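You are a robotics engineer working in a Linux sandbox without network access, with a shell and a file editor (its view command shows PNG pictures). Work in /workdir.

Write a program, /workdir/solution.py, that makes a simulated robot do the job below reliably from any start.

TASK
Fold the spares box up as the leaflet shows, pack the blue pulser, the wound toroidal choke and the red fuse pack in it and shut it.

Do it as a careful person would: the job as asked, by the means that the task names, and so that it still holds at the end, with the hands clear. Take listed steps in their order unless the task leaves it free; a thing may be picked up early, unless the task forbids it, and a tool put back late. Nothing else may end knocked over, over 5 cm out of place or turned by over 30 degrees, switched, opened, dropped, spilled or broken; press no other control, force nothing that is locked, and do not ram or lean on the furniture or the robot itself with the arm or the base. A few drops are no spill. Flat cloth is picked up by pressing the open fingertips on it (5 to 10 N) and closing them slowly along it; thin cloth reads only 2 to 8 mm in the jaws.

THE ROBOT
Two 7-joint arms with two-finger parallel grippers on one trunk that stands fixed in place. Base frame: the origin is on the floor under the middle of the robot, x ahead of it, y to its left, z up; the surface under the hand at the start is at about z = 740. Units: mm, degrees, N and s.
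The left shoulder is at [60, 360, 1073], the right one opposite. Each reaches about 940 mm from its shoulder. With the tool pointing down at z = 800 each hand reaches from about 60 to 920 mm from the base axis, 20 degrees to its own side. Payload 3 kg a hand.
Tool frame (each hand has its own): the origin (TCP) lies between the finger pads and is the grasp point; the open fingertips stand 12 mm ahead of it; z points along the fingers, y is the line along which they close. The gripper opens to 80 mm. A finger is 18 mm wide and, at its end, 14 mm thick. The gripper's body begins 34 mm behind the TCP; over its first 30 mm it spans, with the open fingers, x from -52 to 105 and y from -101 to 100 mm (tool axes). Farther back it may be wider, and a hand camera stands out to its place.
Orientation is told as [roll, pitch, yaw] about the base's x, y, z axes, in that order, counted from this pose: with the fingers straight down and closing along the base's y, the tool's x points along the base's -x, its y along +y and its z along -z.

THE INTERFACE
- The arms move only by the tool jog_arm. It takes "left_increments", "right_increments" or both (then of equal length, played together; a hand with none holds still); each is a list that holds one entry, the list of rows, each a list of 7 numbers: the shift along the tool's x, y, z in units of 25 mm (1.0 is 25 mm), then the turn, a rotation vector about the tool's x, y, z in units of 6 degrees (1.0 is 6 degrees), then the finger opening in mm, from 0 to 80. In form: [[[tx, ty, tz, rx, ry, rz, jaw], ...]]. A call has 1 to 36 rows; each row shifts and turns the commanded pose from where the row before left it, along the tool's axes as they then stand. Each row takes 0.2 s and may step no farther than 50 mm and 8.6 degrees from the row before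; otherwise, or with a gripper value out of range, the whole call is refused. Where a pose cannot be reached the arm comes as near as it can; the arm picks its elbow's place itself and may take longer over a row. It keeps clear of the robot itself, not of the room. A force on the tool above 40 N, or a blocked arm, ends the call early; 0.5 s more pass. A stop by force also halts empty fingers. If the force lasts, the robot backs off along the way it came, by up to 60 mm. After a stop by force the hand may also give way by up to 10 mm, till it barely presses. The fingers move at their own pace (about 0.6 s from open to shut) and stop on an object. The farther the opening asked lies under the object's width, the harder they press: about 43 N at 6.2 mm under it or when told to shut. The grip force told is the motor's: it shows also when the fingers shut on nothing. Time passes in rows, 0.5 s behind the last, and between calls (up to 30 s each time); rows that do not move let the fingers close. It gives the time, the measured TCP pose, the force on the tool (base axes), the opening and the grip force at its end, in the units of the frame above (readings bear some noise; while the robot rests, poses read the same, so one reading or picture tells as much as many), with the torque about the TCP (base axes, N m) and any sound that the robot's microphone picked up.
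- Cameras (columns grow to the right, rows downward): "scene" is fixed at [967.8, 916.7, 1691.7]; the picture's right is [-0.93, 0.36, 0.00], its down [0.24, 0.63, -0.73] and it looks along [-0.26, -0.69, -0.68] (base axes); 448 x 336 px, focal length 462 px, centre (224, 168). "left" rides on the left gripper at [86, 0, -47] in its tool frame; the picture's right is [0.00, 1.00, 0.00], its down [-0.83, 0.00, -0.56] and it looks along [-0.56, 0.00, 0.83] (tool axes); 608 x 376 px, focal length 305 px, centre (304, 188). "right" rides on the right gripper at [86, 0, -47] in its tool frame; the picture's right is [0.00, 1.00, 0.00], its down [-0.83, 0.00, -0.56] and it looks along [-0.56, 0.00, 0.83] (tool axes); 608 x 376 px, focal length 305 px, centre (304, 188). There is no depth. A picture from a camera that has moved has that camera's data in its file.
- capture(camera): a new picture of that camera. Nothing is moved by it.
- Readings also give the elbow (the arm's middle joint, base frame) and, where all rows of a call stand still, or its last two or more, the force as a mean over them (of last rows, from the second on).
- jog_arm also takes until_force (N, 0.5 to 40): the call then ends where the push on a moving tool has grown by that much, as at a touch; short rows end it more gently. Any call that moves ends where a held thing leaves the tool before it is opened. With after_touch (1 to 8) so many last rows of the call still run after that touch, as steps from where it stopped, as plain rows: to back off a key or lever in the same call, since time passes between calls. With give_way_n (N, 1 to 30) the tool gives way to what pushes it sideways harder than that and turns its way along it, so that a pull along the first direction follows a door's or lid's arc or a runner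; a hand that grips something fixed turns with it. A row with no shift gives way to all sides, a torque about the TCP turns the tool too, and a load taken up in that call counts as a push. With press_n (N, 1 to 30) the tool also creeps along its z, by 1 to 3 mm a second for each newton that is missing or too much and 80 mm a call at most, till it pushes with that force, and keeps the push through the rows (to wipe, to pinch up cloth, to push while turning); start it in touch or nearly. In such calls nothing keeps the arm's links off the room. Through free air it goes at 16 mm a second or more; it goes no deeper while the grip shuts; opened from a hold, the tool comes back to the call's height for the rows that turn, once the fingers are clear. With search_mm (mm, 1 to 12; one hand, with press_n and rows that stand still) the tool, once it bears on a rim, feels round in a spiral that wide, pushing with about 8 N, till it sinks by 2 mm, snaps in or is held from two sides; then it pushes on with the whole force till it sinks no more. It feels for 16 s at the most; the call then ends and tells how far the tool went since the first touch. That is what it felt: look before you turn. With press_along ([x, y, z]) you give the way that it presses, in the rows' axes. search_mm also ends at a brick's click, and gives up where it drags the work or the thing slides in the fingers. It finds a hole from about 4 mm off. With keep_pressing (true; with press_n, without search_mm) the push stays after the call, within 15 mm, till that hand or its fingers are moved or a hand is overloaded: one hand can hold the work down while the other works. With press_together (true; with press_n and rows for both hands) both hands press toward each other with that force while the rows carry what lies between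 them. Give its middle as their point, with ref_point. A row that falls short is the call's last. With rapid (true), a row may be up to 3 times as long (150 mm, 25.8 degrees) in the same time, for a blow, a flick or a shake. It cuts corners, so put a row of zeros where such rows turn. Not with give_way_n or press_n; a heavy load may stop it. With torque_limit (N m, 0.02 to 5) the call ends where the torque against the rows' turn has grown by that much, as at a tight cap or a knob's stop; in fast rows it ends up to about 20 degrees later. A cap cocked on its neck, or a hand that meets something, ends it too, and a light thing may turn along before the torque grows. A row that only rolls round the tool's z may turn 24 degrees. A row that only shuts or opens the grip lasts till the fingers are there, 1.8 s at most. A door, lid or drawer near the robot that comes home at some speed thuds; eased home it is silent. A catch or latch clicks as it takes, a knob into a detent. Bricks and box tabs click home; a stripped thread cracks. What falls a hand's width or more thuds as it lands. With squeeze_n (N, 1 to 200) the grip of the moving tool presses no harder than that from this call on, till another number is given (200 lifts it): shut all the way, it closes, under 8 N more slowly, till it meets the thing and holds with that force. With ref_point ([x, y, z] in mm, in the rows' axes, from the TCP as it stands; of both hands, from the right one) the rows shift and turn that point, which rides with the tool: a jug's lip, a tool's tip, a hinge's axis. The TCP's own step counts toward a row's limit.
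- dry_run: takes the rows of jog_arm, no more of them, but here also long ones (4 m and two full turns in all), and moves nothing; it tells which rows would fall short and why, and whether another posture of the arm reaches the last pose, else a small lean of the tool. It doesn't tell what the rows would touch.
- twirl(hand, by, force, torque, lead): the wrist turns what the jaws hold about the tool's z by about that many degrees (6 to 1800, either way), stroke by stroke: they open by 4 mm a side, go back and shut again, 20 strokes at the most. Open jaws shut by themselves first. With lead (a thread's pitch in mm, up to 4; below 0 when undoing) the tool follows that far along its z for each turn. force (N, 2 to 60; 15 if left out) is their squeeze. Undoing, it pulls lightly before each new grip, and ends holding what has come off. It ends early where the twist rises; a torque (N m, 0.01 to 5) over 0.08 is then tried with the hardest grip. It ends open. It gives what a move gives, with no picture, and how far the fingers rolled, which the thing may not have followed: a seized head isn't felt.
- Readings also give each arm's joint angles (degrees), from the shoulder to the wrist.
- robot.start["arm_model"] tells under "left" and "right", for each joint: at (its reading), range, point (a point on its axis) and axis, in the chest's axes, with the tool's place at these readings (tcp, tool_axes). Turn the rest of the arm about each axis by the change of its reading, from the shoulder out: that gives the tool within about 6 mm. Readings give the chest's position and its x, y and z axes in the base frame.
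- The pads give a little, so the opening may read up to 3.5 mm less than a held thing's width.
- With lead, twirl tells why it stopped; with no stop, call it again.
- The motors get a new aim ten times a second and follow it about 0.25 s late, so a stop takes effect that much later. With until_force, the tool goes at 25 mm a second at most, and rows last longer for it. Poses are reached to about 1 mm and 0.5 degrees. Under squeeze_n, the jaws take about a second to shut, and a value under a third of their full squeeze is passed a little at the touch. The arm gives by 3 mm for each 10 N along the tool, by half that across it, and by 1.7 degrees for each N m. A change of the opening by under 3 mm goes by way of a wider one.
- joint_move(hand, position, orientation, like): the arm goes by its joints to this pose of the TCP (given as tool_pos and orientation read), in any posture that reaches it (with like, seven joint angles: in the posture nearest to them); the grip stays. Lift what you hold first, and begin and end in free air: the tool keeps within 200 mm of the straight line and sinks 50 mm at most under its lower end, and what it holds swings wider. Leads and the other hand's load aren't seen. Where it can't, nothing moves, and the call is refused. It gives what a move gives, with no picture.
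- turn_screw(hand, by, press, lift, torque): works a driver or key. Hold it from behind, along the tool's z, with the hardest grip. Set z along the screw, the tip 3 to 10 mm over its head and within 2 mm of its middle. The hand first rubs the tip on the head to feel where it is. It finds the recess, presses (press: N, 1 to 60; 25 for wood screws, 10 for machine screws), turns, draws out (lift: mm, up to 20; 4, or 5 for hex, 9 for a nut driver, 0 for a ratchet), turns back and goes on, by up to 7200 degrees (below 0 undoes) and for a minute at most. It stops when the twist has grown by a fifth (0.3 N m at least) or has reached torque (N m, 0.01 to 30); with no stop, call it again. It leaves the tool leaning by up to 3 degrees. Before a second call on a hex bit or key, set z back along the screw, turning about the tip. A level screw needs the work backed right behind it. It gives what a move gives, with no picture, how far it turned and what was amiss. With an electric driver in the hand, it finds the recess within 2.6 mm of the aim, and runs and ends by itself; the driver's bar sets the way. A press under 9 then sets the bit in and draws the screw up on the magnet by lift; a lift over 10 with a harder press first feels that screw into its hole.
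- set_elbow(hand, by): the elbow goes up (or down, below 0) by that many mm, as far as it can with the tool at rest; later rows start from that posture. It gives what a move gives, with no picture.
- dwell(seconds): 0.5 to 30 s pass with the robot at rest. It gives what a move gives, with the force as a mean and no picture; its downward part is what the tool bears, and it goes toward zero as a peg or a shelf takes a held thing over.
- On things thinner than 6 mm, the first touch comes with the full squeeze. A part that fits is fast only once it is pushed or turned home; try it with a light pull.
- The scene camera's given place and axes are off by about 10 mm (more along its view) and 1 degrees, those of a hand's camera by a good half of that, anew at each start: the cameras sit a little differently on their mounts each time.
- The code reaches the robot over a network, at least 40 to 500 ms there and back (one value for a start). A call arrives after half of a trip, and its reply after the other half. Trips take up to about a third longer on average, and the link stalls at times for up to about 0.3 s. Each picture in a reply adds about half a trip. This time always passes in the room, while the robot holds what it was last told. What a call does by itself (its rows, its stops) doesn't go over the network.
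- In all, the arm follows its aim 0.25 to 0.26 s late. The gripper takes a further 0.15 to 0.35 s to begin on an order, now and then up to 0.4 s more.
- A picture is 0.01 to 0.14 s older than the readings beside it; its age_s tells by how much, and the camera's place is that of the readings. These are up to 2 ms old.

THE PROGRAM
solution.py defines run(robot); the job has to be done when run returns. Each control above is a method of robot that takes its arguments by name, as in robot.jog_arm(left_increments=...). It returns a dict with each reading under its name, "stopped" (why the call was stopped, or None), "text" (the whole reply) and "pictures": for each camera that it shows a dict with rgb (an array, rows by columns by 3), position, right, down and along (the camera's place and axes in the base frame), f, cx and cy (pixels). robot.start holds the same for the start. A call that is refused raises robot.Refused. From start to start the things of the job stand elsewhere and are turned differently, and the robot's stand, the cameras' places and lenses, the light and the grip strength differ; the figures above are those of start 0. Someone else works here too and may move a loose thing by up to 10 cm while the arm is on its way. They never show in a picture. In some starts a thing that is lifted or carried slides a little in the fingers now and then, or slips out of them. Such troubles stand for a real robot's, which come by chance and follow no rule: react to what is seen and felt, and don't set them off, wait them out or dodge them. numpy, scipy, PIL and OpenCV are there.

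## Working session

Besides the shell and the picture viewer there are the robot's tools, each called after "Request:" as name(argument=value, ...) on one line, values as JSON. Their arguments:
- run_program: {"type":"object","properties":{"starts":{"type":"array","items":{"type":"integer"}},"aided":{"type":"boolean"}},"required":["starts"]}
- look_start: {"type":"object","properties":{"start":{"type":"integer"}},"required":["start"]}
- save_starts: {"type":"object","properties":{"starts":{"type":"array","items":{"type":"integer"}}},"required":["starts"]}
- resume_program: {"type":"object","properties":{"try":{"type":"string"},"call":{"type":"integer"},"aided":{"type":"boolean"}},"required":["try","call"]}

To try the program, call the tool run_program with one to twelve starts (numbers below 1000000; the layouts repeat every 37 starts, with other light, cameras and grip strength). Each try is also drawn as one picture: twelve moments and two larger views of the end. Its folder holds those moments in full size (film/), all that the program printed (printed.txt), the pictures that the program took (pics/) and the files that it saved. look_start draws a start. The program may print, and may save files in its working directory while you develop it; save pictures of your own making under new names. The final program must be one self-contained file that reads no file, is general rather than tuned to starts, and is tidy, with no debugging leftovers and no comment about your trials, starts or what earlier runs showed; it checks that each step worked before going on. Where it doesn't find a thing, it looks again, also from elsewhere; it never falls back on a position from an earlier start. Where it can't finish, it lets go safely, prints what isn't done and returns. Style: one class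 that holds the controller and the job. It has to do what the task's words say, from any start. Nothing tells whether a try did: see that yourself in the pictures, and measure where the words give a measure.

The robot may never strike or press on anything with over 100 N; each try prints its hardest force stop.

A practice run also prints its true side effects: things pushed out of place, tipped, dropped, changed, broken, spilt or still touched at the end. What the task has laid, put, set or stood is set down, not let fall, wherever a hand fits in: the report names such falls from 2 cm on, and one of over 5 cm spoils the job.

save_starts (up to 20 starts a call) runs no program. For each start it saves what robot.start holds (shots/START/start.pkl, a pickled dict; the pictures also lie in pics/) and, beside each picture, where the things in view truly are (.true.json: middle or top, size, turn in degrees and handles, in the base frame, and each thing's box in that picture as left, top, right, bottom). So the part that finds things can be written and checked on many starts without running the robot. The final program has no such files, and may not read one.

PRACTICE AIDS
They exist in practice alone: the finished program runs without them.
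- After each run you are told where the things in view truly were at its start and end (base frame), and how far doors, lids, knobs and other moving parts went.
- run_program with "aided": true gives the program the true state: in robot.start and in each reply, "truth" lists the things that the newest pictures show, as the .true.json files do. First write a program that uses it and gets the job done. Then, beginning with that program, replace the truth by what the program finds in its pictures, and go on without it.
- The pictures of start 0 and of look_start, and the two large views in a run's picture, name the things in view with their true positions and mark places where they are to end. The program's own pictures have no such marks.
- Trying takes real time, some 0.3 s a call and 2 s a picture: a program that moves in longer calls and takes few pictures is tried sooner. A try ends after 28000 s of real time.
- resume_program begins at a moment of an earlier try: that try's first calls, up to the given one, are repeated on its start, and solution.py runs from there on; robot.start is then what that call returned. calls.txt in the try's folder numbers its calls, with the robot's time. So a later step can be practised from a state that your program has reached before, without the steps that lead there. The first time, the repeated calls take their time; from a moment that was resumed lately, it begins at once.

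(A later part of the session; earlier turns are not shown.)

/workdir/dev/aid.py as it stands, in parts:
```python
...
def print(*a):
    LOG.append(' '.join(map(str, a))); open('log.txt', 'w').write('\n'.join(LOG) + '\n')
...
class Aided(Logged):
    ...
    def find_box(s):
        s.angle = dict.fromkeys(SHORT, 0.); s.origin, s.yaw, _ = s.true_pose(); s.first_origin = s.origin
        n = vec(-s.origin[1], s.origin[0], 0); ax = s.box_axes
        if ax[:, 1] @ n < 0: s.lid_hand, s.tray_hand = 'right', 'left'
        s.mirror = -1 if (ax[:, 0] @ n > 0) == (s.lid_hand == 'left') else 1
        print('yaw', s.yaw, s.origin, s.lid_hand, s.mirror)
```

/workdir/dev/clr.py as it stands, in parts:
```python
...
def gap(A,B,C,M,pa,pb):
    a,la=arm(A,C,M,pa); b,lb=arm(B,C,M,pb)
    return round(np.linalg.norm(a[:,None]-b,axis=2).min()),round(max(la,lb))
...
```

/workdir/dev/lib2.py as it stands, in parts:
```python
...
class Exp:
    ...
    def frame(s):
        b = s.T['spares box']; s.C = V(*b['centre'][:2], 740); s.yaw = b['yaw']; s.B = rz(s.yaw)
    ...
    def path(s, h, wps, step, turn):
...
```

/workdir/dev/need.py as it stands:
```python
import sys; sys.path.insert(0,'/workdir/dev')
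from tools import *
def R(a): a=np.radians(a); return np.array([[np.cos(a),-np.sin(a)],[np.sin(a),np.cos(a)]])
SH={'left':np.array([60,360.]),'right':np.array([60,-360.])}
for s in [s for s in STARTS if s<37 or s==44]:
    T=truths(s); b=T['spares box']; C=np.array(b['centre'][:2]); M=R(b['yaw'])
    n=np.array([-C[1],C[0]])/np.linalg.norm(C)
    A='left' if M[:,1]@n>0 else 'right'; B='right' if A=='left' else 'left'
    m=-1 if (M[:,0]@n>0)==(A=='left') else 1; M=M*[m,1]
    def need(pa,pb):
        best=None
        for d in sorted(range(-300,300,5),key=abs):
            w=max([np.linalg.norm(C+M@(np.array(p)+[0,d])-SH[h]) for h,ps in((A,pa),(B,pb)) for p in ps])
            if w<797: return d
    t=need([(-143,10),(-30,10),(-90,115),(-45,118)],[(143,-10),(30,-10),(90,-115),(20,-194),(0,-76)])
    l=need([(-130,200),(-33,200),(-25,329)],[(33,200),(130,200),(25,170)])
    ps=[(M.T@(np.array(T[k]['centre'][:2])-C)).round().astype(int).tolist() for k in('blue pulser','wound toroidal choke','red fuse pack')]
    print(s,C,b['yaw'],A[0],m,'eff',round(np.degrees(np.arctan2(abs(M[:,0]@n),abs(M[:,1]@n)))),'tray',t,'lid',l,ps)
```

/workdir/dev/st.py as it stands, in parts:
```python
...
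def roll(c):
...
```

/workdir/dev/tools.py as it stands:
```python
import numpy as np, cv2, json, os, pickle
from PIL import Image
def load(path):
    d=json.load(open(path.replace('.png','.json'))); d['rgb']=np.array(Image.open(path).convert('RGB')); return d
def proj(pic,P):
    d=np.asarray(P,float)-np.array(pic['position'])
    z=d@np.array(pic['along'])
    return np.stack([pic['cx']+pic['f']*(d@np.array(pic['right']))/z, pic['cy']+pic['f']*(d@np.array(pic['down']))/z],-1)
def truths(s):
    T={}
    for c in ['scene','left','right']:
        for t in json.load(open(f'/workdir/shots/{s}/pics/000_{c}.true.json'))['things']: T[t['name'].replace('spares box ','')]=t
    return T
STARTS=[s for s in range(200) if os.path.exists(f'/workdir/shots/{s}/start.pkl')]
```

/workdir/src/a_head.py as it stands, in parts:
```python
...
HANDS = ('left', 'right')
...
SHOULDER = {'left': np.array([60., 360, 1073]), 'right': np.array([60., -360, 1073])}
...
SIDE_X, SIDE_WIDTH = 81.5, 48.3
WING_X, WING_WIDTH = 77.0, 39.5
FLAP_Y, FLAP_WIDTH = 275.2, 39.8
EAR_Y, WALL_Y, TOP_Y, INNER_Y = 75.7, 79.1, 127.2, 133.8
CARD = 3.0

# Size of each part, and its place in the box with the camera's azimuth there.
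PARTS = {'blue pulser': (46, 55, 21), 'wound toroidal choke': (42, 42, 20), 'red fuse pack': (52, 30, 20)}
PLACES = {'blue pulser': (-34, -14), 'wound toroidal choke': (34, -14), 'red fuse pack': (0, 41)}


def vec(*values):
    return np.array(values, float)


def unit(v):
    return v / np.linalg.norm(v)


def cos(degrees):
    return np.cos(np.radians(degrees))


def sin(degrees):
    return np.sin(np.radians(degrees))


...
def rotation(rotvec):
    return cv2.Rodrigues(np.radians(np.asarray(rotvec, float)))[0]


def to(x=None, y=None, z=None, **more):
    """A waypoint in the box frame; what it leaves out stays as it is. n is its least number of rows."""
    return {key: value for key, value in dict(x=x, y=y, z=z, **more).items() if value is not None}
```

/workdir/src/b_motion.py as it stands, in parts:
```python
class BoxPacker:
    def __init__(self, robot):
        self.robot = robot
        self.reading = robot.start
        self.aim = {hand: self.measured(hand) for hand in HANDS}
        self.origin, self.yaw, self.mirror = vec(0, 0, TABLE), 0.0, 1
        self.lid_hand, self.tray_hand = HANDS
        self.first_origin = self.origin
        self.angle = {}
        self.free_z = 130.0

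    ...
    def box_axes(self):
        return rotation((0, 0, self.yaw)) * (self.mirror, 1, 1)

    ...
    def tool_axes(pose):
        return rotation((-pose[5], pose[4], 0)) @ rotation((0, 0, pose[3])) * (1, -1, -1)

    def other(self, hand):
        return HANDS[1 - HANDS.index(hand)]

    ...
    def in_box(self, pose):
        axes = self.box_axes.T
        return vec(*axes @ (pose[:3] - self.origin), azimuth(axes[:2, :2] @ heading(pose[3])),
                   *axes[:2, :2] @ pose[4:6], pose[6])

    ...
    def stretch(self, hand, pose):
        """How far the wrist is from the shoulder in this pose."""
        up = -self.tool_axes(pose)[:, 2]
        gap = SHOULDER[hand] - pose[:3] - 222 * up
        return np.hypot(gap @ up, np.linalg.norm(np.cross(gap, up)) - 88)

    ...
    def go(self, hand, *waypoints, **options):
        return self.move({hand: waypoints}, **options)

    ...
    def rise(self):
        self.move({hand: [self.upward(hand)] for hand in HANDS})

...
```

```bash
cd /workdir && python3 - <<'E'
import sys; sys.path.insert(0,'dev')
from tools import *
T=truths(6)
for k,t in list(T.items()):
    if 'ear' in k or 'wing' in k or 'side' in k: continue
    print(k,{a:b for a,b in t.items() if a not in('name','box')})
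E
```

```text
spares box {'centre': [543.0, 48.0, 741.0], 'size': [163.0, 158.0, 3.0], 'yaw': -58.0, 'tilt': 0, 'foot_top_z': [740.0, 743.0]}
blue pulser {'centre': [872.0, 63.0, 750.0], 'size': [46.0, 55.0, 21.0], 'yaw': 59.0, 'tilt': 0, 'foot_top_z': [740.0, 761.0]}
wound toroidal choke {'centre': [612.0, -147.0, 750.0], 'size': [42.0, 42.0, 20.0], 'yaw': -180.0, 'tilt': 0, 'foot_top_z': [740.0, 760.0]}
red fuse pack {'centre': [770.0, -56.0, 750.0], 'size': [52.0, 30.0, 20.0], 'yaw': -134.0, 'tilt': 0, 'foot_top_z': [740.0, 760.0]}
wall top {'centre': [432.0, -21.0, 741.0], 'moves': 'turns', 'axis': [-0.53, 0.85, 0.0], 'pivot': [435.0, -19.0, 741.0], 'now': -0.0, 'shut_open': [90.0, 0.0]}
inner wall {'centre': [409.0, -35.0, 741.0], 'handles': [[396.0, -43.0, 741.0]], 'moves': 'turns', 'axis': [-0.53, 0.85, 0.0], 'pivot': [429.0, -22.0, 741.0], 'now': 0.0, 'shut_open': [90.0, 0.0]}
front wall {'centre': [455.0, -6.0, 741.0], 'moves': 'turns', 'axis': [-0.53, 0.85, 0.0], 'pivot': [476.0, 6.0, 741.0], 'now': -0.0, 'shut_open': [90.0, 0.0]}
back wall {'centre': [631.0, 102.0, 741.0], 'moves': 'turns', 'axis': [0.53, -0.85, 0.0], 'pivot': [611.0, 89.0, 741.0], 'now': -0.0, 'shut_open': [90.0, 0.0]}
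```

```bash
cd /workdir && python3 - <<'E'
import sys; sys.path.insert(0,'dev')
from tools import *
W=Image.new('RGB',(608*3,376*3))
for i,(s,c) in enumerate([(1,'left'),(1,'right'),(2,'right'),(3,'right'),(4,'right'),(5,'right'),(6,'right'),(6,'left'),(8,'right')]):
    W.paste(Image.open(f'shots/{s}/pics/000_{c}.png'),(608*(i%3),376*(i//3)))
W.save('pics/a.png')
E
```

```text
(no output)
```

View /workdir/pics/a.png

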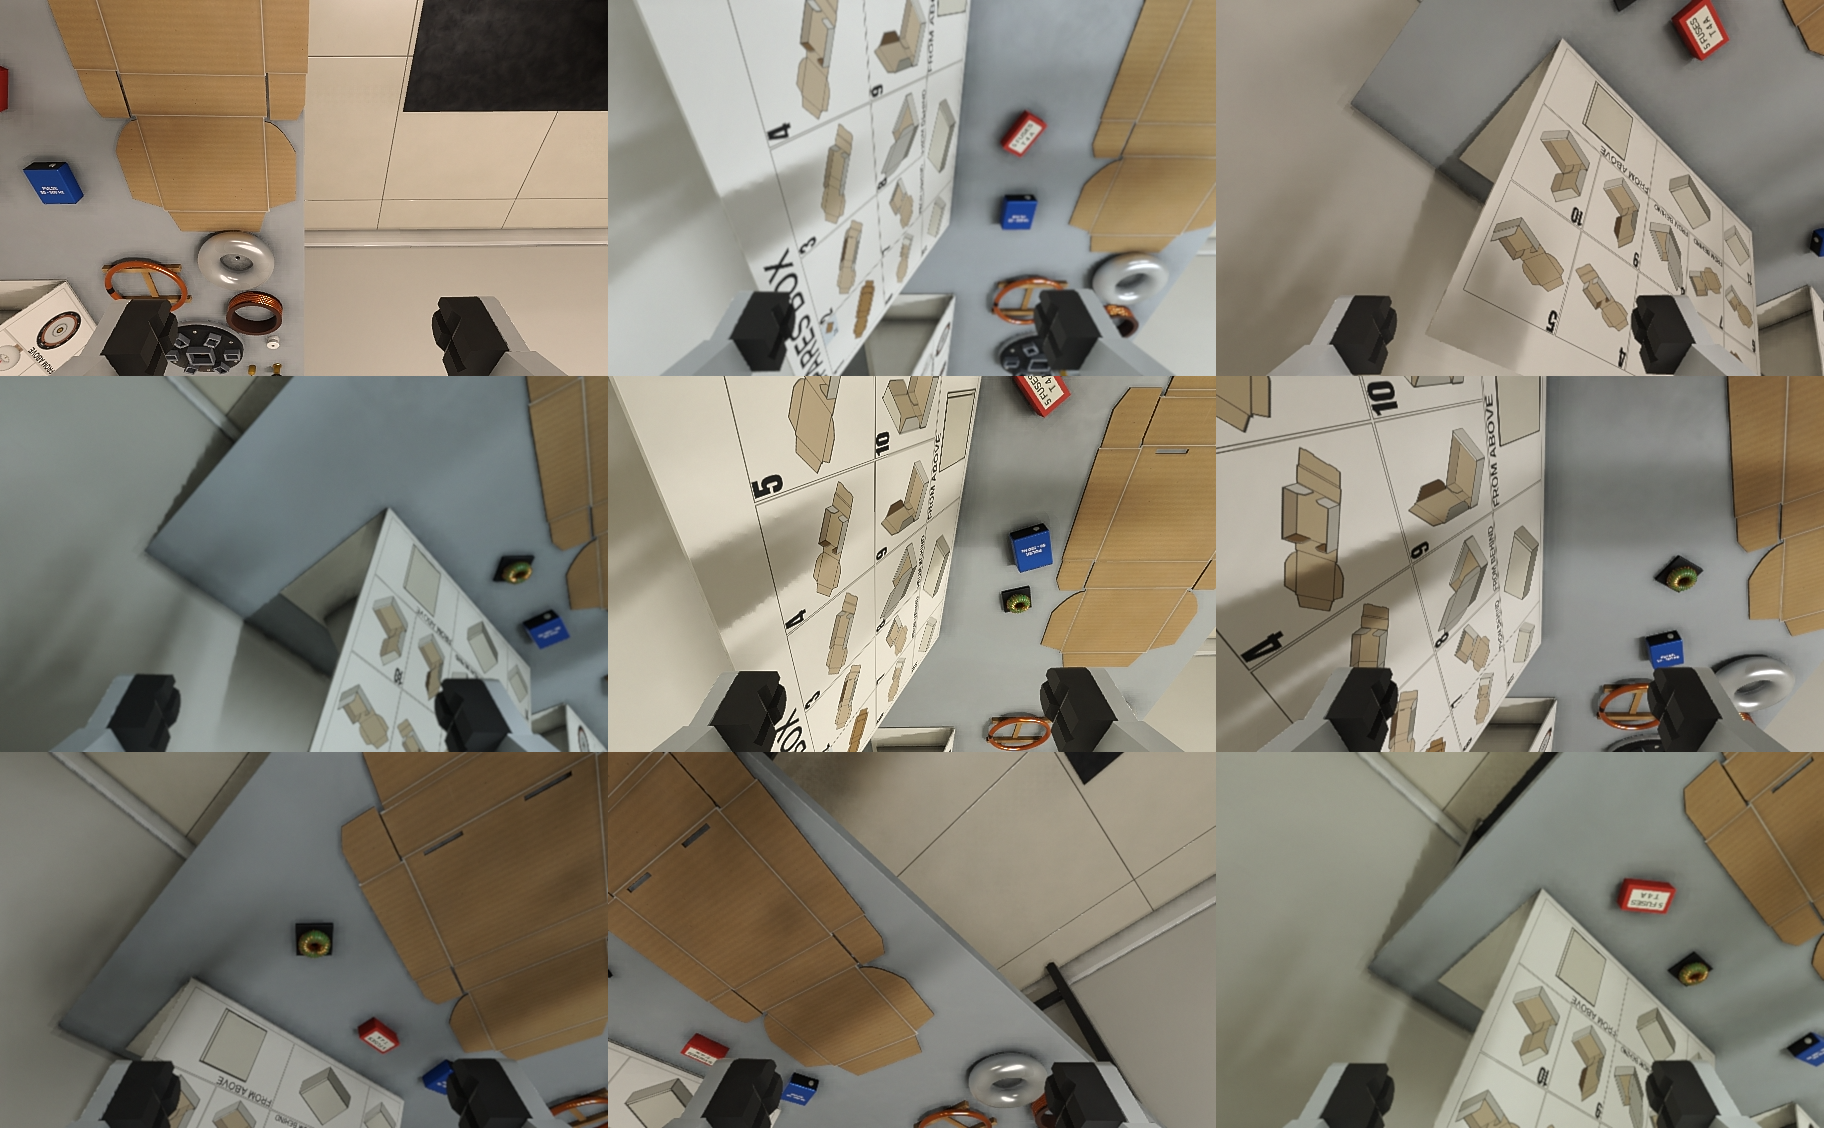

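```bash
cd /workdir && python3 dev/clr.py | head -3; python3 - <<'E'
import sys; sys.path.insert(0,'dev')
from clr import *
import pickle,glob
f=glob.glob('/workdir/runs/061*/**/records.pkl',recursive=True)[0]
r=[pickle.loads(r) for r in pickle.load(open(f,'rb'))][-1]
C=r['state']['origin']; M=R(r['state']['yaw']); print(C,r['state']['yaw'])
for pa,pb in (((-8,330,130,0,0),(8,172,130,0,0)),((-13,336,130,0,0),(13,167,130,0,0)),((-19,341,130,0,0),(19,160,130,0,0)),((-54,200,8,-20,0),(53,200,3,0,0)),((-52,200,5,-16,0),(53,200,7,4,0)),((-95,200,28,0,0),(53,200,3,0,0)),((-52,200,5,-16,0),(95,200,28,0,0))):
    print(pa,pb,gap('left','right',C,M,pa,pb))
E
python3 dev/need.py; ls runs/061*/; head -5 runs/061*/calls.txt
```

```text
038 trig (113, 664) 039 ok (145, 639) (150, 656) 037 ok (121, 604) wings (148, 543) shut (159, 447)
front (139, 649) ear (201, 615) (202, 615) (200, 563)
0 741.0 e 46 side 177 147 150 earF 290 9 earB 304 36 front 243 tip 235 wing 179 154 flap 162 -180
[509.  20. 740.] -58.0
(-8, 330, 130, 0, 0) (8, 172, 130, 0, 0) (123, 670)
(-13, 336, 130, 0, 0) (13, 167, 130, 0, 0) (137, 665)
(-19, 341, 130, 0, 0) (19, 160, 130, 0, 0) (152, 657)
(-54, 200, 8, -20, 0) (53, 200, 3, 0, 0) (145, 703)
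(-52, 200, 5, -16, 0) (53, 200, 7, 4, 0) (143, 702)
(-95, 200, 28, 0, 0) (53, 200, 3, 0, 0) (148, 703)
(-52, 200, 5, -16, 0) (95, 200, 28, 0, 0) (179, 699)
0 [618.  92.] -38.0 l 1 eff 46 tray 0 lid -160 [[175, 157], [214, -291], [180, -108]]
1 [553.  31.] -91.0 r -1 eff 86 tray 0 lid -115 [[-210, 223], [-273, -101], [-230, 93]]
2 [456. 159.] -43.0 l 1 eff 62 tray 0 lid -60 [[204, 431], [223, -87], [202, 1]]
3 [572.  82.] -59.0 l 1 eff 67 tray 0 lid -75 [[158, 268], [179, 129], [198, -188]]
4 [505. -14.] -90.0 l 1 eff 88 tray 0 lid -60 [[181, 51], [181, 147], [213, -140]]
5 [511.   4.] -66.0 l 1 eff 66 tray 0 lid 0 [[241, 258], [200, 129], [204, -160]]
6 [543.  48.] -58.0 l 1 eff 63 tray 0 lid -35 [[162, 287], [202, -45], [208, 137]]
8 [548.  30.] -43.0 l 1 eff 46 tray 0 lid -55 [[181, 353], [229, 66], [207, -74]]
9 [583.  85.] -36.0 l 1 eff 44 tray 0 lid -130 [[205, 289], [183, -33], [160, -226]]
10 [465.  26.] -86.0 l 1 eff 89 tray 0 lid 0 [[194, 325], [315, 342], [196, 104]]
11 [593.  61.] -19.0 l 1 eff 25 tray 0 lid -150 [[223, 219], [107, -230], [213, 33]]
12 [555.  99.] -55.0 l 1 eff 65 tray 0 lid -75 [[175, 199], [270, -132], [202, -33]]
13 [489.  21.] -77.0 l 1 eff 79 tray 0 lid 0 [[302, 323], [231, 32], [121, -197]]
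14 [489. -16.] -71.0 l 1 eff 69 tray 0 lid 0 [[268, 296], [184, 111], [178, -75]]
15 [566. -26.] -110.0 r -1 eff 73 tray 0 lid -45 [[-132, 327], [-185, 121], [-236, -15]]
16 [505. -58.] -69.0 l 1 eff 62 tray 0 lid 0 [[392, 259], [178, 140], [212, -20]]
17 [503.  60.] -24.0 l 1 eff 31 tray 0 lid -55 [[298, 387], [234, 88], [205, -209]]
18 [608. 199.] -48.0 l 1 eff 66 tray 0 lid -190 [[203, 9], [196, -114], [373, -134]]
19 [517. -79.] -102.0 r -1 eff 87 tray 0 lid -5 [[-119, 424], [-165, 269], [-225, -145]]
20 [504. -36.] -112.0 r -1 eff 72 tray 0 lid 0 [[-18, 349], [-146, 148], [-198, 10]]
21 [513.  12.] -72.0 l 1 eff 73 tray 0 lid 0 [[246, 111], [191, 0], [202, -92]]
22 [417.   5.] -65.0 l 1 eff 66 tray 0 lid 0 [[407, 270], [216, 71], [127, -195]]
23 [525.   0.] -70.0 l 1 eff 70 tray 0 lid -5 [[221, -2], [176, 267], [230, -96]]
24 [611. 152.] -62.0 l 1 eff 76 tray 0 lid -150 [[190, 108], [352, -22], [252, 14]]
25 [541. -37.] -80.0 l 1 eff 76 tray 0 lid -80 [[202, 196], [179, 109], [192, -316]]
26 [500.  29.] -80.0 l 1 eff 83 tray 0 lid -5 [[326, 226], [202, 25], [198, -157]]
27 [665.  41.] 84.0 l -1 eff 80 tray 95 lid 0 [[160, -193], [249, 36], [237, 160]]
28 [538.   7.] -75.0 l 1 eff 76 tray 0 lid -35 [[192, 274], [39, -239], [112, -256]]
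29 [605.  80.] -15.0 l 1 eff 23 tray 0 lid -185 [[243, 13], [191, -68], [-82, -242]]
30 [506.  39.] -77.0 l 1 eff 81 tray 0 lid 0 [[14, 361], [180, 127], [264, 0]]
31 [417. -20.] -66.0 l 1 eff 63 tray 0 lid 0 [[258, 335], [199, 120], [181, -32]]
32 [547.   3.] -16.0 l 1 eff 16 tray 0 lid -65 [[172, -88], [206, 178], [81, -248]]
33 [404.   2.] -67.0 l 1 eff 67 tray 0 lid 0 [[313, 335], [220, 132], [224, 32]]
34 [578.  49.] -32.0 l 1 eff 37 tray 0 lid -110 [[174, 5], [207, 93], [102, -239]]
35 [564. -86.] 68.0 l -1 eff 77 tray 0 lid 0 [[54, -277], [196, 115], [187, 0]]
36 [588. 109.] -45.0 l 1 eff 56 tray 0 lid -130 [[264, 143], [228, -25], [185, -141]]
44 [473.  16.] -102.0 r -1 eff 76 tray 0 lid 0 [[-76, 439], [-194, 171], [-262, -41]]
calls.txt
film
film.png
log.txt
pics
printed.txt
records.pkl
solution.py
1 7.0 s jog_arm
2 9.9 s jog_arm
3 11.9 s jog_arm
4 13.8 s jog_arm
5 16.1 s jog_arm
```

```bash
cd /workdir && cat > dev/paper.py <<'E'
"""Paper run: follows the job on every layout without the simulator; reports arm gaps and stretch per stage."""
import sys,glob; sys.path.insert(0,'/workdir/dev')
from tools import *
exec(''.join(open(f).read() for f in sorted(glob.glob('/workdir/src/[a-d]_*.py'))))
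U=lambda v:v/np.linalg.norm(v)
def armpts(s,h,pose):
    up=-s.tool_axes(pose)[:,2]; tip=pose[:3]; S=SHOULDER[h]
    T=tip+222*up; d=S-T; W=T+88*U(d-up*(d@up)); v=W-S; L=np.linalg.norm(v); v=v/L
    a=(L*L+327**2-393**2)/(2*L); E=S+a*v+np.sqrt(max(0,327**2-a*a))*U(np.array([0,0,1])-v*v[2])
    k=[E,W,T+30*up,tip+110*up]
    return np.concatenate([np.linspace(u,w,12) for u,w in zip(k,k[1:])])
NOM={'raising the first side':{'left side':40},'folding the second side':{'right side':82},'folding the first side':{'left side':82},
 'lifting the inner wall':{'inner wall':67},'raising the front wall':{'front wall':41},'locking the inner wall':{'front wall':90,'wall top':80,'inner wall':100,'left side':90,'right side':90},'folding the back wall':{'back wall':35}}
NAMES=['left side','right side','left front ear','right front ear','left back ear','right back ear','front wall','wall top','inner wall','back wall','lid','left wing','right wing','flap']
class Paper(BoxPacker):
    def __init__(s,n):
        class Rb: start=pickle.load(open(f'/workdir/shots/{n}/start.pkl','rb'))
        super().__init__(Rb); s.T=truths(n); b=s.T['spares box']; s.origin=vec(*b['centre'][:2],740); s.yaw=b['yaw']; s.first_origin=s.origin
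        s.angle=dict.fromkeys(NAMES,0.); s.share_work() if hasattr(s,'share_work') else s.share(); s.track=[]; s.stage='start'; s.k=0
    def share(s):
        n = vec(-s.origin[1], s.origin[0], 0); ax = s.box_axes
        if ax[:, 1] @ n < 0: s.lid_hand, s.tray_hand = 'right', 'left'
        s.mirror = -1 if (ax[:, 0] @ n > 0) == (s.lid_hand == 'left') else 1
    def jog(s,tracks,**o):
        for i in range(max(map(len,tracks.values()))):
            for h,p in tracks.items(): s.aim[h]=p[i].copy()
            s.track.append((s.stage,{h:s.aim[h].copy() for h in HANDS}))
        return 'click'
    def measured(s,h): return s.aim[h].copy() if hasattr(s,'track') else super().measured(h)
    def force(s,h): return vec(0,0,25)
    def skim_table(s,h): pass
    def bear_on(s,hand,w,away,depth,push): s.go(hand,w(depth)); return depth
    def survey(s,*a,**k): pass
    def step(s,what,done,action,panels=(),tries=1):
        if done(): return
        s.stage=(''.join(w[0] for w in panels[0].split()).upper()+(what[:2] if 'wall' in what or 'side' in what else '') if panels else what[:5]); action(); s.rise()
        s.angle.update(NOM.get(what,{p:{'ear':85,'wing':96,'flap':58}.get(p.split()[-1],0) for p in panels}))
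if __name__=='__main__':
  for n in ([int(a) for a in sys.argv[2].split(',')] if len(sys.argv)>2 else [n for n in STARTS if n<37 or n==44]):
    s=Paper(n); eval(sys.argv[1])
    res={}
    for st,P in s.track:
        a,b=(armpts(s,h,P[h]) for h in HANDS); g=np.linalg.norm(a[:,None]-b,axis=2).min(); r=max(s.stretch(h,P[h]) for h in HANDS)
        o=res.setdefault(st,[999,0,None]); 
        if g<o[0]: o[0]=g; o[2]=P
        o[1]=max(o[1],r)
    print(n,int(s.yaw),' '.join(f"{k}:{v[0]:.0f}"+(f"/R{v[1]:.0f}" if v[1]>712 else '') for k,v in res.items() if v[0]<150 or v[1]>712))
    if len(sys.argv)>2:
        np.set_printoptions(precision=0,suppress=True,linewidth=200)
        for k,v in res.items():
            if v[0]<150: print('  ',k,round(v[0]),s.in_box(v[2][s.lid_hand]),s.in_box(v[2][s.tray_hand]))
E
python3 dev/paper.py 's.fold_tray(),s.fold_lid(),s.shut_lid()'
```

```text
0 -38 LSra:144 RSfo:136 LSfo:137 slidi:113 LW:139 RW:139 F:117 BWfo:113
1 -91 slidi:115 LSra:144 RSfo:136 LSfo:137 LFE:138 FWlo:130 LW:139 RW:139 F:99 BWfo:134
2 -43 LSra:144 RSfo:136 LSfo:137 LW:139 RW:139 F:101 BWfo:125
3 -59 LSra:144 RSfo:136 LSfo:137 LW:139 RW:139 F:98 BWfo:120
4 -90 LSra:144 RSfo:136 LSfo:137 LFE:140 FWra:146 FWlo:127 slidi:127 LW:139 RW:139 F:96 BWfo:112/R712
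5 -66 LSra:144 RSfo:136 LSfo:137 LW:139 RW:139 F:98/R712 BWfo:120/R723
6 -58 LSra:144 RSfo:136 LSfo:137 LW:139 RW:139 F:96 BWfo:120
8 -43 LSra:144 RSfo:136 LSfo:137 LW:139 RW:139 F:112 BWfo:128
9 -36 LSra:144 RSfo:136 LSfo:137 slidi:144 LW:139 RW:139 F:117 BWfo:128
10 -86 LSra:144 RSfo:136 LSfo:137 FWlo:137 slidi:137 LW:139 RW:139 F:95 BWfo:110/R712
11 -19 LSra:122 RSfo:136 LSfo:120 slidi:117 LW:119 RW:139 F:119 BWfo:117
12 -55 LSra:144 RSfo:136 LSfo:137 LW:139 RW:139 F:97 BWfo:121
13 -77 LSra:144 RSfo:136 LSfo:137 LW:139 RW:139 F:99 BWfo:118/R714
14 -71 LSra:144 RSfo:136 LSfo:137 LW:139 RW:139 F:99/R716 BWfo:120/R726
15 -110 LSra:144 RSfo:136 LSfo:137 LW:139 RW:139 F:99 BWfo:120/R716
16 -69 LSra:144 RSfo:136 LSfo:137 LW:139 RW:139 F:96 BWfo:120/R721
17 -24 LSra:135 RSfo:136 LSfo:132 LW:134 RW:139 F:119 BWfo:128
18 -48 LSra:144 RSfo:136 LSfo:137 slidi:93 LW:139 RW:139 F:102 BWfo:93
19 -102 LSra:144 RSfo:136 LSfo:137 FWlo:137 slidi:137 LW:139 RW:139 F:95 BWfo:111/R714
20 -112 LSra:144 RSfo:136 LSfo:137 LW:139 RW:139 F:99 BWfo:120/R715
21 -72 LSra:144 RSfo:136 LSfo:137 LW:139 RW:139 F:100 BWfo:120/R715
22 -65 LSra:144 RSfo:136 LSfo:137 LW:139 RW:139 F:101 BWfo:123
23 -70 LSra:144 RSfo:136 LSfo:137 LW:139 RW:139 F:99 BWfo:120/R717
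24 -62 LSra:144 RSfo:136 LSfo:137 FWlo:150 slidi:121 LW:139 RW:139 F:100 BWfo:126
25 -80 LSra:144 RSfo:136 LSfo:137 LW:139 RW:139 F:100 BWfo:121/R714
26 -80 LSra:144 RSfo:136 LSfo:137 FWlo:145 slidi:145 LW:139 RW:139 F:98 BWfo:115/R713
27 84 LSra:144 RSfo:136 LSfo:137 LFE:191/R717 FWlo:140/R731 LW:139 RW:139 F:117 BWfo:126/R817
28 -75 LSra:144 RSfo:136 LSfo:137 LW:139 RW:139 F:100 BWfo:120/R717
29 -15 slidi:91 LSra:116 RSfo:136/R714 LSfo:114 LFE:147 LW:111 RW:138 F:119 BWfo:91
30 -77 LSra:144 RSfo:136 LSfo:137 FWlo:150 slidi:150 LW:139 RW:139 F:99 BWfo:116/R716
31 -66 LSra:144 RSfo:136 LSfo:137 LW:139 RW:139 F:100 BWfo:123
32 -16 LSra:114 RSfo:136 LSfo:113 LFE:145 LW:119 RW:139 F:119 BWfo:128
33 -67 LSra:144 RSfo:136 LSfo:137 LW:139 RW:139 F:102 BWfo:124
34 -32 LSra:139 RSfo:136 LSfo:136 LW:134 RW:139 F:119 BWfo:128
35 68 LSra:144 RSfo:136 LSfo:137 FWlo:144 LW:139 RW:139 F:123 BWfo:130
36 -45 LSra:144 RSfo:136 LSfo:137 slidi:135 LW:139 RW:139 F:109 BWfo:128
44 -102 LSra:144 RSfo:136 LSfo:137 LW:139 RW:139 F:100 BWfo:120/R715
```

```bash
cd /workdir && cat dev/top.py; python3 - <<'E'
import sys; sys.path.insert(0,'dev')
from tools import *
print({tuple(truths(s)['spares box']['size']) for s in STARTS})
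print({k for s in STARTS for k in truths(s)})
for p in ('blue pulser','wound toroidal choke','red fuse pack'): print({tuple(truths(s)[p]['size']) for s in STARTS})
st=pickle.load(open('shots/6/start.pkl','rb')); print(st.keys()); print({k:v for k,v in st['pictures']['left'].items() if k!='rgb'})
print([(round(pickle.load(open(f'shots/{s}/start.pkl','rb'))['pictures']['left']['f'])) for s in STARTS])
E
```

```text
import sys; sys.path.insert(0,'/workdir/dev')
from tools import *
ss=list(map(int,sys.argv[1].split(','))); S=3.0
X,Y=np.meshgrid(np.arange(1100,50,-S),np.arange(650,-600,-S),indexing='ij')
G=np.stack([X,Y,X*0+740],-1); out=[]
for s in ss:
    p=load(f'/workdir/shots/{s}/pics/000_scene.png'); uv=proj(p,G).astype(np.float32)
    im=cv2.remap(p['rgb'],uv[...,0],uv[...,1],cv2.INTER_CUBIC)
    for sy in (360,-360): cv2.circle(im,(int((650-sy)/S),int(1040/S)),int(800/S),(255,0,255),1)
    cv2.putText(im,str(s),(5,20),0,.7,(255,255,0),2); out.append(im)
while len(out)%4: out.append(out[0]*0)
Image.fromarray(np.vstack([np.hstack(out[i:i+4]) for i in range(0,len(out),4)])).save('/workdir/pics/a.png')
{(163.0, 158.0, 3.0)}
{'right side', 'left lid wing', 'left back ear', 'left side', 'back wall', 'leaflet', 'inside', 'right front ear', 'lid', 'lid flap', 'wound toroidal choke', 'front wall', 'wall top', 'right back ear', 'spares box', 'inner wall', 'right lid wing', 'small toroid', 'red fuse pack', 'blue pulser', 'left front ear'}
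{(46.0, 55.0, 21.0)}
{(42.0, 42.0, 20.0)}
{(52.0, 30.0, 20.0)}
dict_keys(['stopped', 'text', 'time_s', 'left_tool_pos', 'left_orientation', 'left_force', 'left_torque', 'left_width', 'left_finger_force', 'left_joint angles', 'left_elbow', 'right_tool_pos', 'right_orientation', 'right_force', 'right_torque', 'right_width', 'right_finger_force', 'right_joint angles', 'right_elbow', 'chest position', 'chest axes', 'pictures', 'arm_model'])
{'position': array([ 374.5,  251.4, 1036.1]), 'right': array([-8.e-04,  1.e+00, -6.e-04]), 'down': array([0.827 , 0.001 , 0.5622]), 'along': array([ 5.622e-01, -1.000e-04, -8.270e-01]), 'f': 305.1, 'cx': 304.0, 'cy': 188.0, 'age_s': 0.037}
[305, 305, 305, 305, 305, 305, 305, 305, 305, 305, 305, 305, 305, 305, 305, 305, 305, 305, 305, 305, 305, 305, 305, 305, 305, 305, 305, 305, 305, 305, 305, 305, 305, 305, 305, 305, 305, 305, 305]
```

```bash
cd /workdir && python3 - <<'E'
import sys; sys.path.insert(0,'dev')
from tools import *
def R(a): a=np.radians(a); return np.array([[np.cos(a),-np.sin(a),0],[np.sin(a),np.cos(a),0],[0,0,1]])
out=[]
for s,c in ((1,'left'),(4,'left'),(10,'left')):
    b=truths(s)['spares box']; C=np.array([*b['centre'][:2],743]); M=R(b['yaw'])
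    X,Y=np.meshgrid(np.arange(-150,150,.5),np.arange(330,-200,-.5))
    G=np.stack([X,Y,X*0],-1)@M.T+C
    p=load(f'shots/{s}/pics/000_{c}.png'); uv=proj(p,G).astype(np.float32)
    out.append(cv2.remap(p['rgb'],uv[...,0],uv[...,1],cv2.INTER_CUBIC))
Image.fromarray(np.hstack(out)).save('pics/a.png')
print(truths(6).get('leaflet'),truths(4).get('leaflet'))
E
```

```text
None {'name': 'leaflet', 'centre': [515.0, -393.0, 873.0], 'size': [420.0, 193.0, 265.0], 'yaw': 176.0, 'tilt': 0, 'foot_top_z': [740.0, 1005.0], 'box': [0, 0, 373, 376]}
```

View /workdir/pics/a.png

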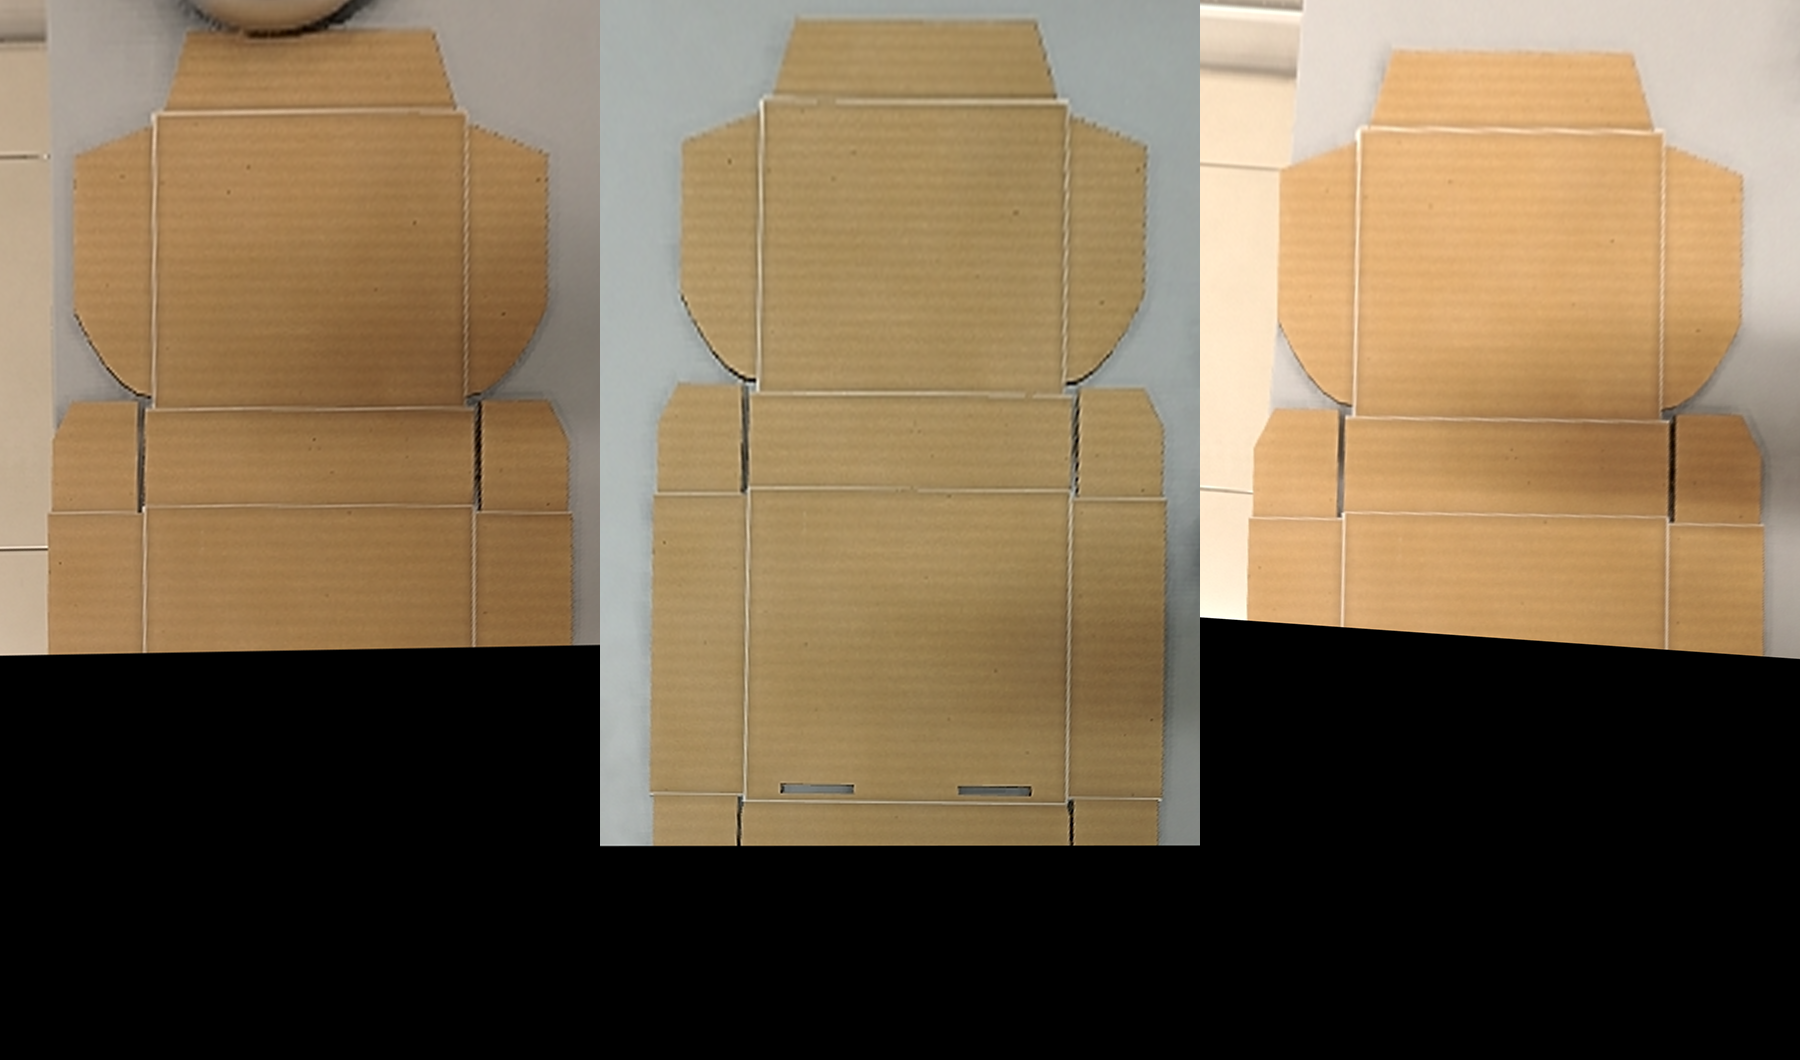

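```bash
cd /workdir && python3 - <<'E'
import re
s=open('src/a_head.py').read()
s=s.replace('''CARD = 3.0

''','''CARD = 3.0

# Each panel's parent, outward azimuth and outline from its crease on. Only the half at +x is given.
HALF_BLANK = {
    'floor': (None, 90, [(SIDE_X, -WALL_Y), (SIDE_X, WALL_Y)]),
    'front wall': ('floor', -90, [(83, -WALL_Y), (83, -TOP_Y)]),
    'wall top': ('front wall', -90, [(78.5, -TOP_Y), (78.5, -INNER_Y)]),
    'inner wall': ('wall top', -90, [(78.5, -INNER_Y), (75.5, -180)]),
    'back wall': ('floor', 90, [(SIDE_X, WALL_Y), (SIDE_X, TOP_Y)]),
    'lid': ('back wall', 90, [(WING_X, TOP_Y), (WING_X, FLAP_Y)]),
    'flap': ('lid', 90, [(72, FLAP_Y), (61, 315)]),
    '{} side': ('floor', 0, [(SIDE_X, -EAR_Y), (129.8, -EAR_Y), (129.8, EAR_Y), (SIDE_X, EAR_Y)]),
    '{} front ear': ('{} side', -90, [(84.7, -EAR_Y), (84.7, -135), (118, -135), (127.8, -116), (127.8, -EAR_Y)]),
    '{} back ear': ('{} side', 90, [(84.7, EAR_Y), (84.7, 131), (118, 131), (127.8, 112), (127.8, EAR_Y)]),
    '{} wing': ('lid', 0, [(WING_X, 132), (92, 137), (105, 152), (116.5, 174), (116.5, 254), (WING_X, 270)]),
}

''')
s=s.replace('''def to(x=None''','''def whole_blank():
    """Each panel's parent, a point on its crease, the crease's direction and the outline in the card's middle plane."""
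    panels = {}
    for name, (parent, az, half) in HALF_BLANK.items():
        for word, side in (('left', -1), ('right', 1)):
            corners = half if '{}' in name else half + [(-x, y) for x, y in half[::-1]]
            outline = np.array([(side * x, y, CARD / 2) for x, y in corners])
            panels[name.format(word)] = parent and parent.format(word), outline[0], vec(sin(az), -side * cos(az), 0), outline
    return panels


PANELS = whole_blank()


def to(x=None''')
s=s.replace("self.angle = {}","self.angle = dict.fromkeys(PANELS, 0.0)")
open('src/a_head.py','w').write(s)
E
cat > src/c_vision.py <<'E'

    # ------------------------------------------------------------------ seeing the box

    @staticmethod
    def panel_frames(angles):
        """For each panel, the rotation and shift that take it from the flat blank to its place in the box frame."""
        frames = {None: (np.eye(3), np.zeros(3))}
        for name, (parent, point, axis, _) in PANELS.items():
            turn, (axes, shift) = rotation(axis * angles[name]), frames[parent]
            frames[name] = axes @ turn, axes @ (point - turn @ point) + shift
        return frames

E
sed -i "s/s.angle = dict.fromkeys(SHORT, 0.); //" dev/aid.py
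python3 - <<'E'
s=open('/workdir/dev/paper.py').read()
s=s.replace("k=[E,W,T+30*up,tip+110*up]","k=[E,W,T+30*up,tip+170*up]").replace("s.angle=dict.fromkeys(NAMES,0.); ","")
s=s.replace("s.track.append((s.stage,{h:s.aim[h].copy() for h in HANDS}))","s.track.append((s.stage,{h:s.aim[h].copy() for h in HANDS},s.origin.copy(),dict(s.angle)))")
s=s[:s.index("if __name__")]+'''
# hand boxes in (tool x, tool y, height above tip)
BOX={'body':((-27,27),(-100,100),(46,115)),'block':((-52,-27),(-25,25),(62,99)),'cam':((27,105),(-23,23),(52,100)),'neck':((-45,45),(-45,45),(115,200))}
def surf(b):
    g=np.stack(np.meshgrid(*[np.linspace(lo,hi,int((hi-lo)/12)+2) for lo,hi in b]),-1).reshape(-1,3); B=np.array(b)
    return g[((g==B[:,0])|(g==B[:,1])).any(1)]
PTS=np.concatenate([surf(b) for b in BOX.values()])
def handpts(s,p): return (PTS*[1,1,-1])@s.tool_axes(p).T+p[:3]
def boxd(q,b):
    B=np.array(b,float); d=np.abs(q-B.mean(1))-(B[:,1]-B[:,0])/2
    return (np.linalg.norm(np.maximum(d,0),axis=1)+np.minimum(d.max(1),0)).min()
def handd(s,p,pts):
    q=((pts-p[:3])@s.tool_axes(p))*[1,1,-1]; return min(boxd(q,b) for b in BOX.values())
def cardpts(s,o,ang):
    F=s.panel_frames(ang); out=[]
    for k,(_,_,_,ol) in PANELS.items():
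        e=np.concatenate([np.linspace(a,b,int(np.linalg.norm(a-b)/10)+2) for a,b in zip(ol,np.roll(ol,1,0))]); out.append(e@F[k][0].T+F[k][1])
    return np.concatenate(out)@s.box_axes.T+o
def leafpts(s):
    t=s.T.get('leaflet')
    if not t: return None
    u,v=np.meshgrid(np.linspace(-1,1,30),np.linspace(-1,1,41)); L=np.stack([u*t['size'][0]/2,v*t['size'][1]/2,(1-abs(v))*t['size'][2]],-1).reshape(-1,3)
    return L@rotation((0,0,t['yaw'])).T+[*t['centre'][:2],740]
if __name__=='__main__':
  np.set_printoptions(precision=0,suppress=True,linewidth=200)
  for n in ([int(a) for a in sys.argv[2].split(',')] if len(sys.argv)>2 else [n for n in STARTS if n<37 or n==44]):
    s=Paper(n); eval(sys.argv[1]); res={}; LF=leafpts(s); last=None
    for st,P,o,ang in s.track:
        a,b=(armpts(s,h,P[h]) for h in HANDS); key=(tuple(o),tuple(ang.values()))
        if key!=last: CP=cardpts(s,o,ang); last=key
        m={'a':np.linalg.norm(a[:,None]-b,axis=2).min()-140,'R':714-max(s.stretch(h,P[h]) for h in HANDS),
           'h':min(handd(s,P[h],handpts(s,P[s.other(h)])) for h in HANDS)-10,'c':min(handd(s,P[h],CP) for h in HANDS)-3 if st not in('FWlo','shut') else 9,
           'L':min(handd(s,P[h],LF) for h in HANDS)-25 if LF is not None else 9}
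        for k,v in m.items():
            if v<res.get((st,k),(0,))[0]: res[st,k]=(v,P,o)
    print(n,int(s.yaw),' '.join(f"{st}:{k}{v[0]:.0f}" for (st,k),v in res.items()))
    if len(sys.argv)>3:
        for k,v in res.items(): s.origin=v[2]; print('  ',k,round(v[0]),s.in_box(v[1][s.lid_hand]),s.in_box(v[1][s.tray_hand]))
'''
open('/workdir/dev/paper.py','w').write(s)
E
time python3 dev/paper.py 's.fold_tray(),s.fold_lid(),setattr(s,"stage","shut"),s.shut_lid()' 6,4,29,27,1,18 v
```

```text
Traceback (most recent call last):
  File "/workdir/dev/paper.py", line 64, in <module>
    s=Paper(n); eval(sys.argv[1]); res={}; LF=leafpts(s); last=None
                ~~~~^^^^^^^^^^^^^
  File "<string>", line 1, in <module>
  File "<string>", line 534, in fold_tray
  File "<string>", line 365, in fold_sides
  File "/workdir/dev/paper.py", line 35, in step
    if done(): return
       ~~~~^^
  File "<string>", line 365, in <lambda>
KeyError: 'left side'

real	0m0.427s
user	0m0.528s
sys	0m0.052s
```

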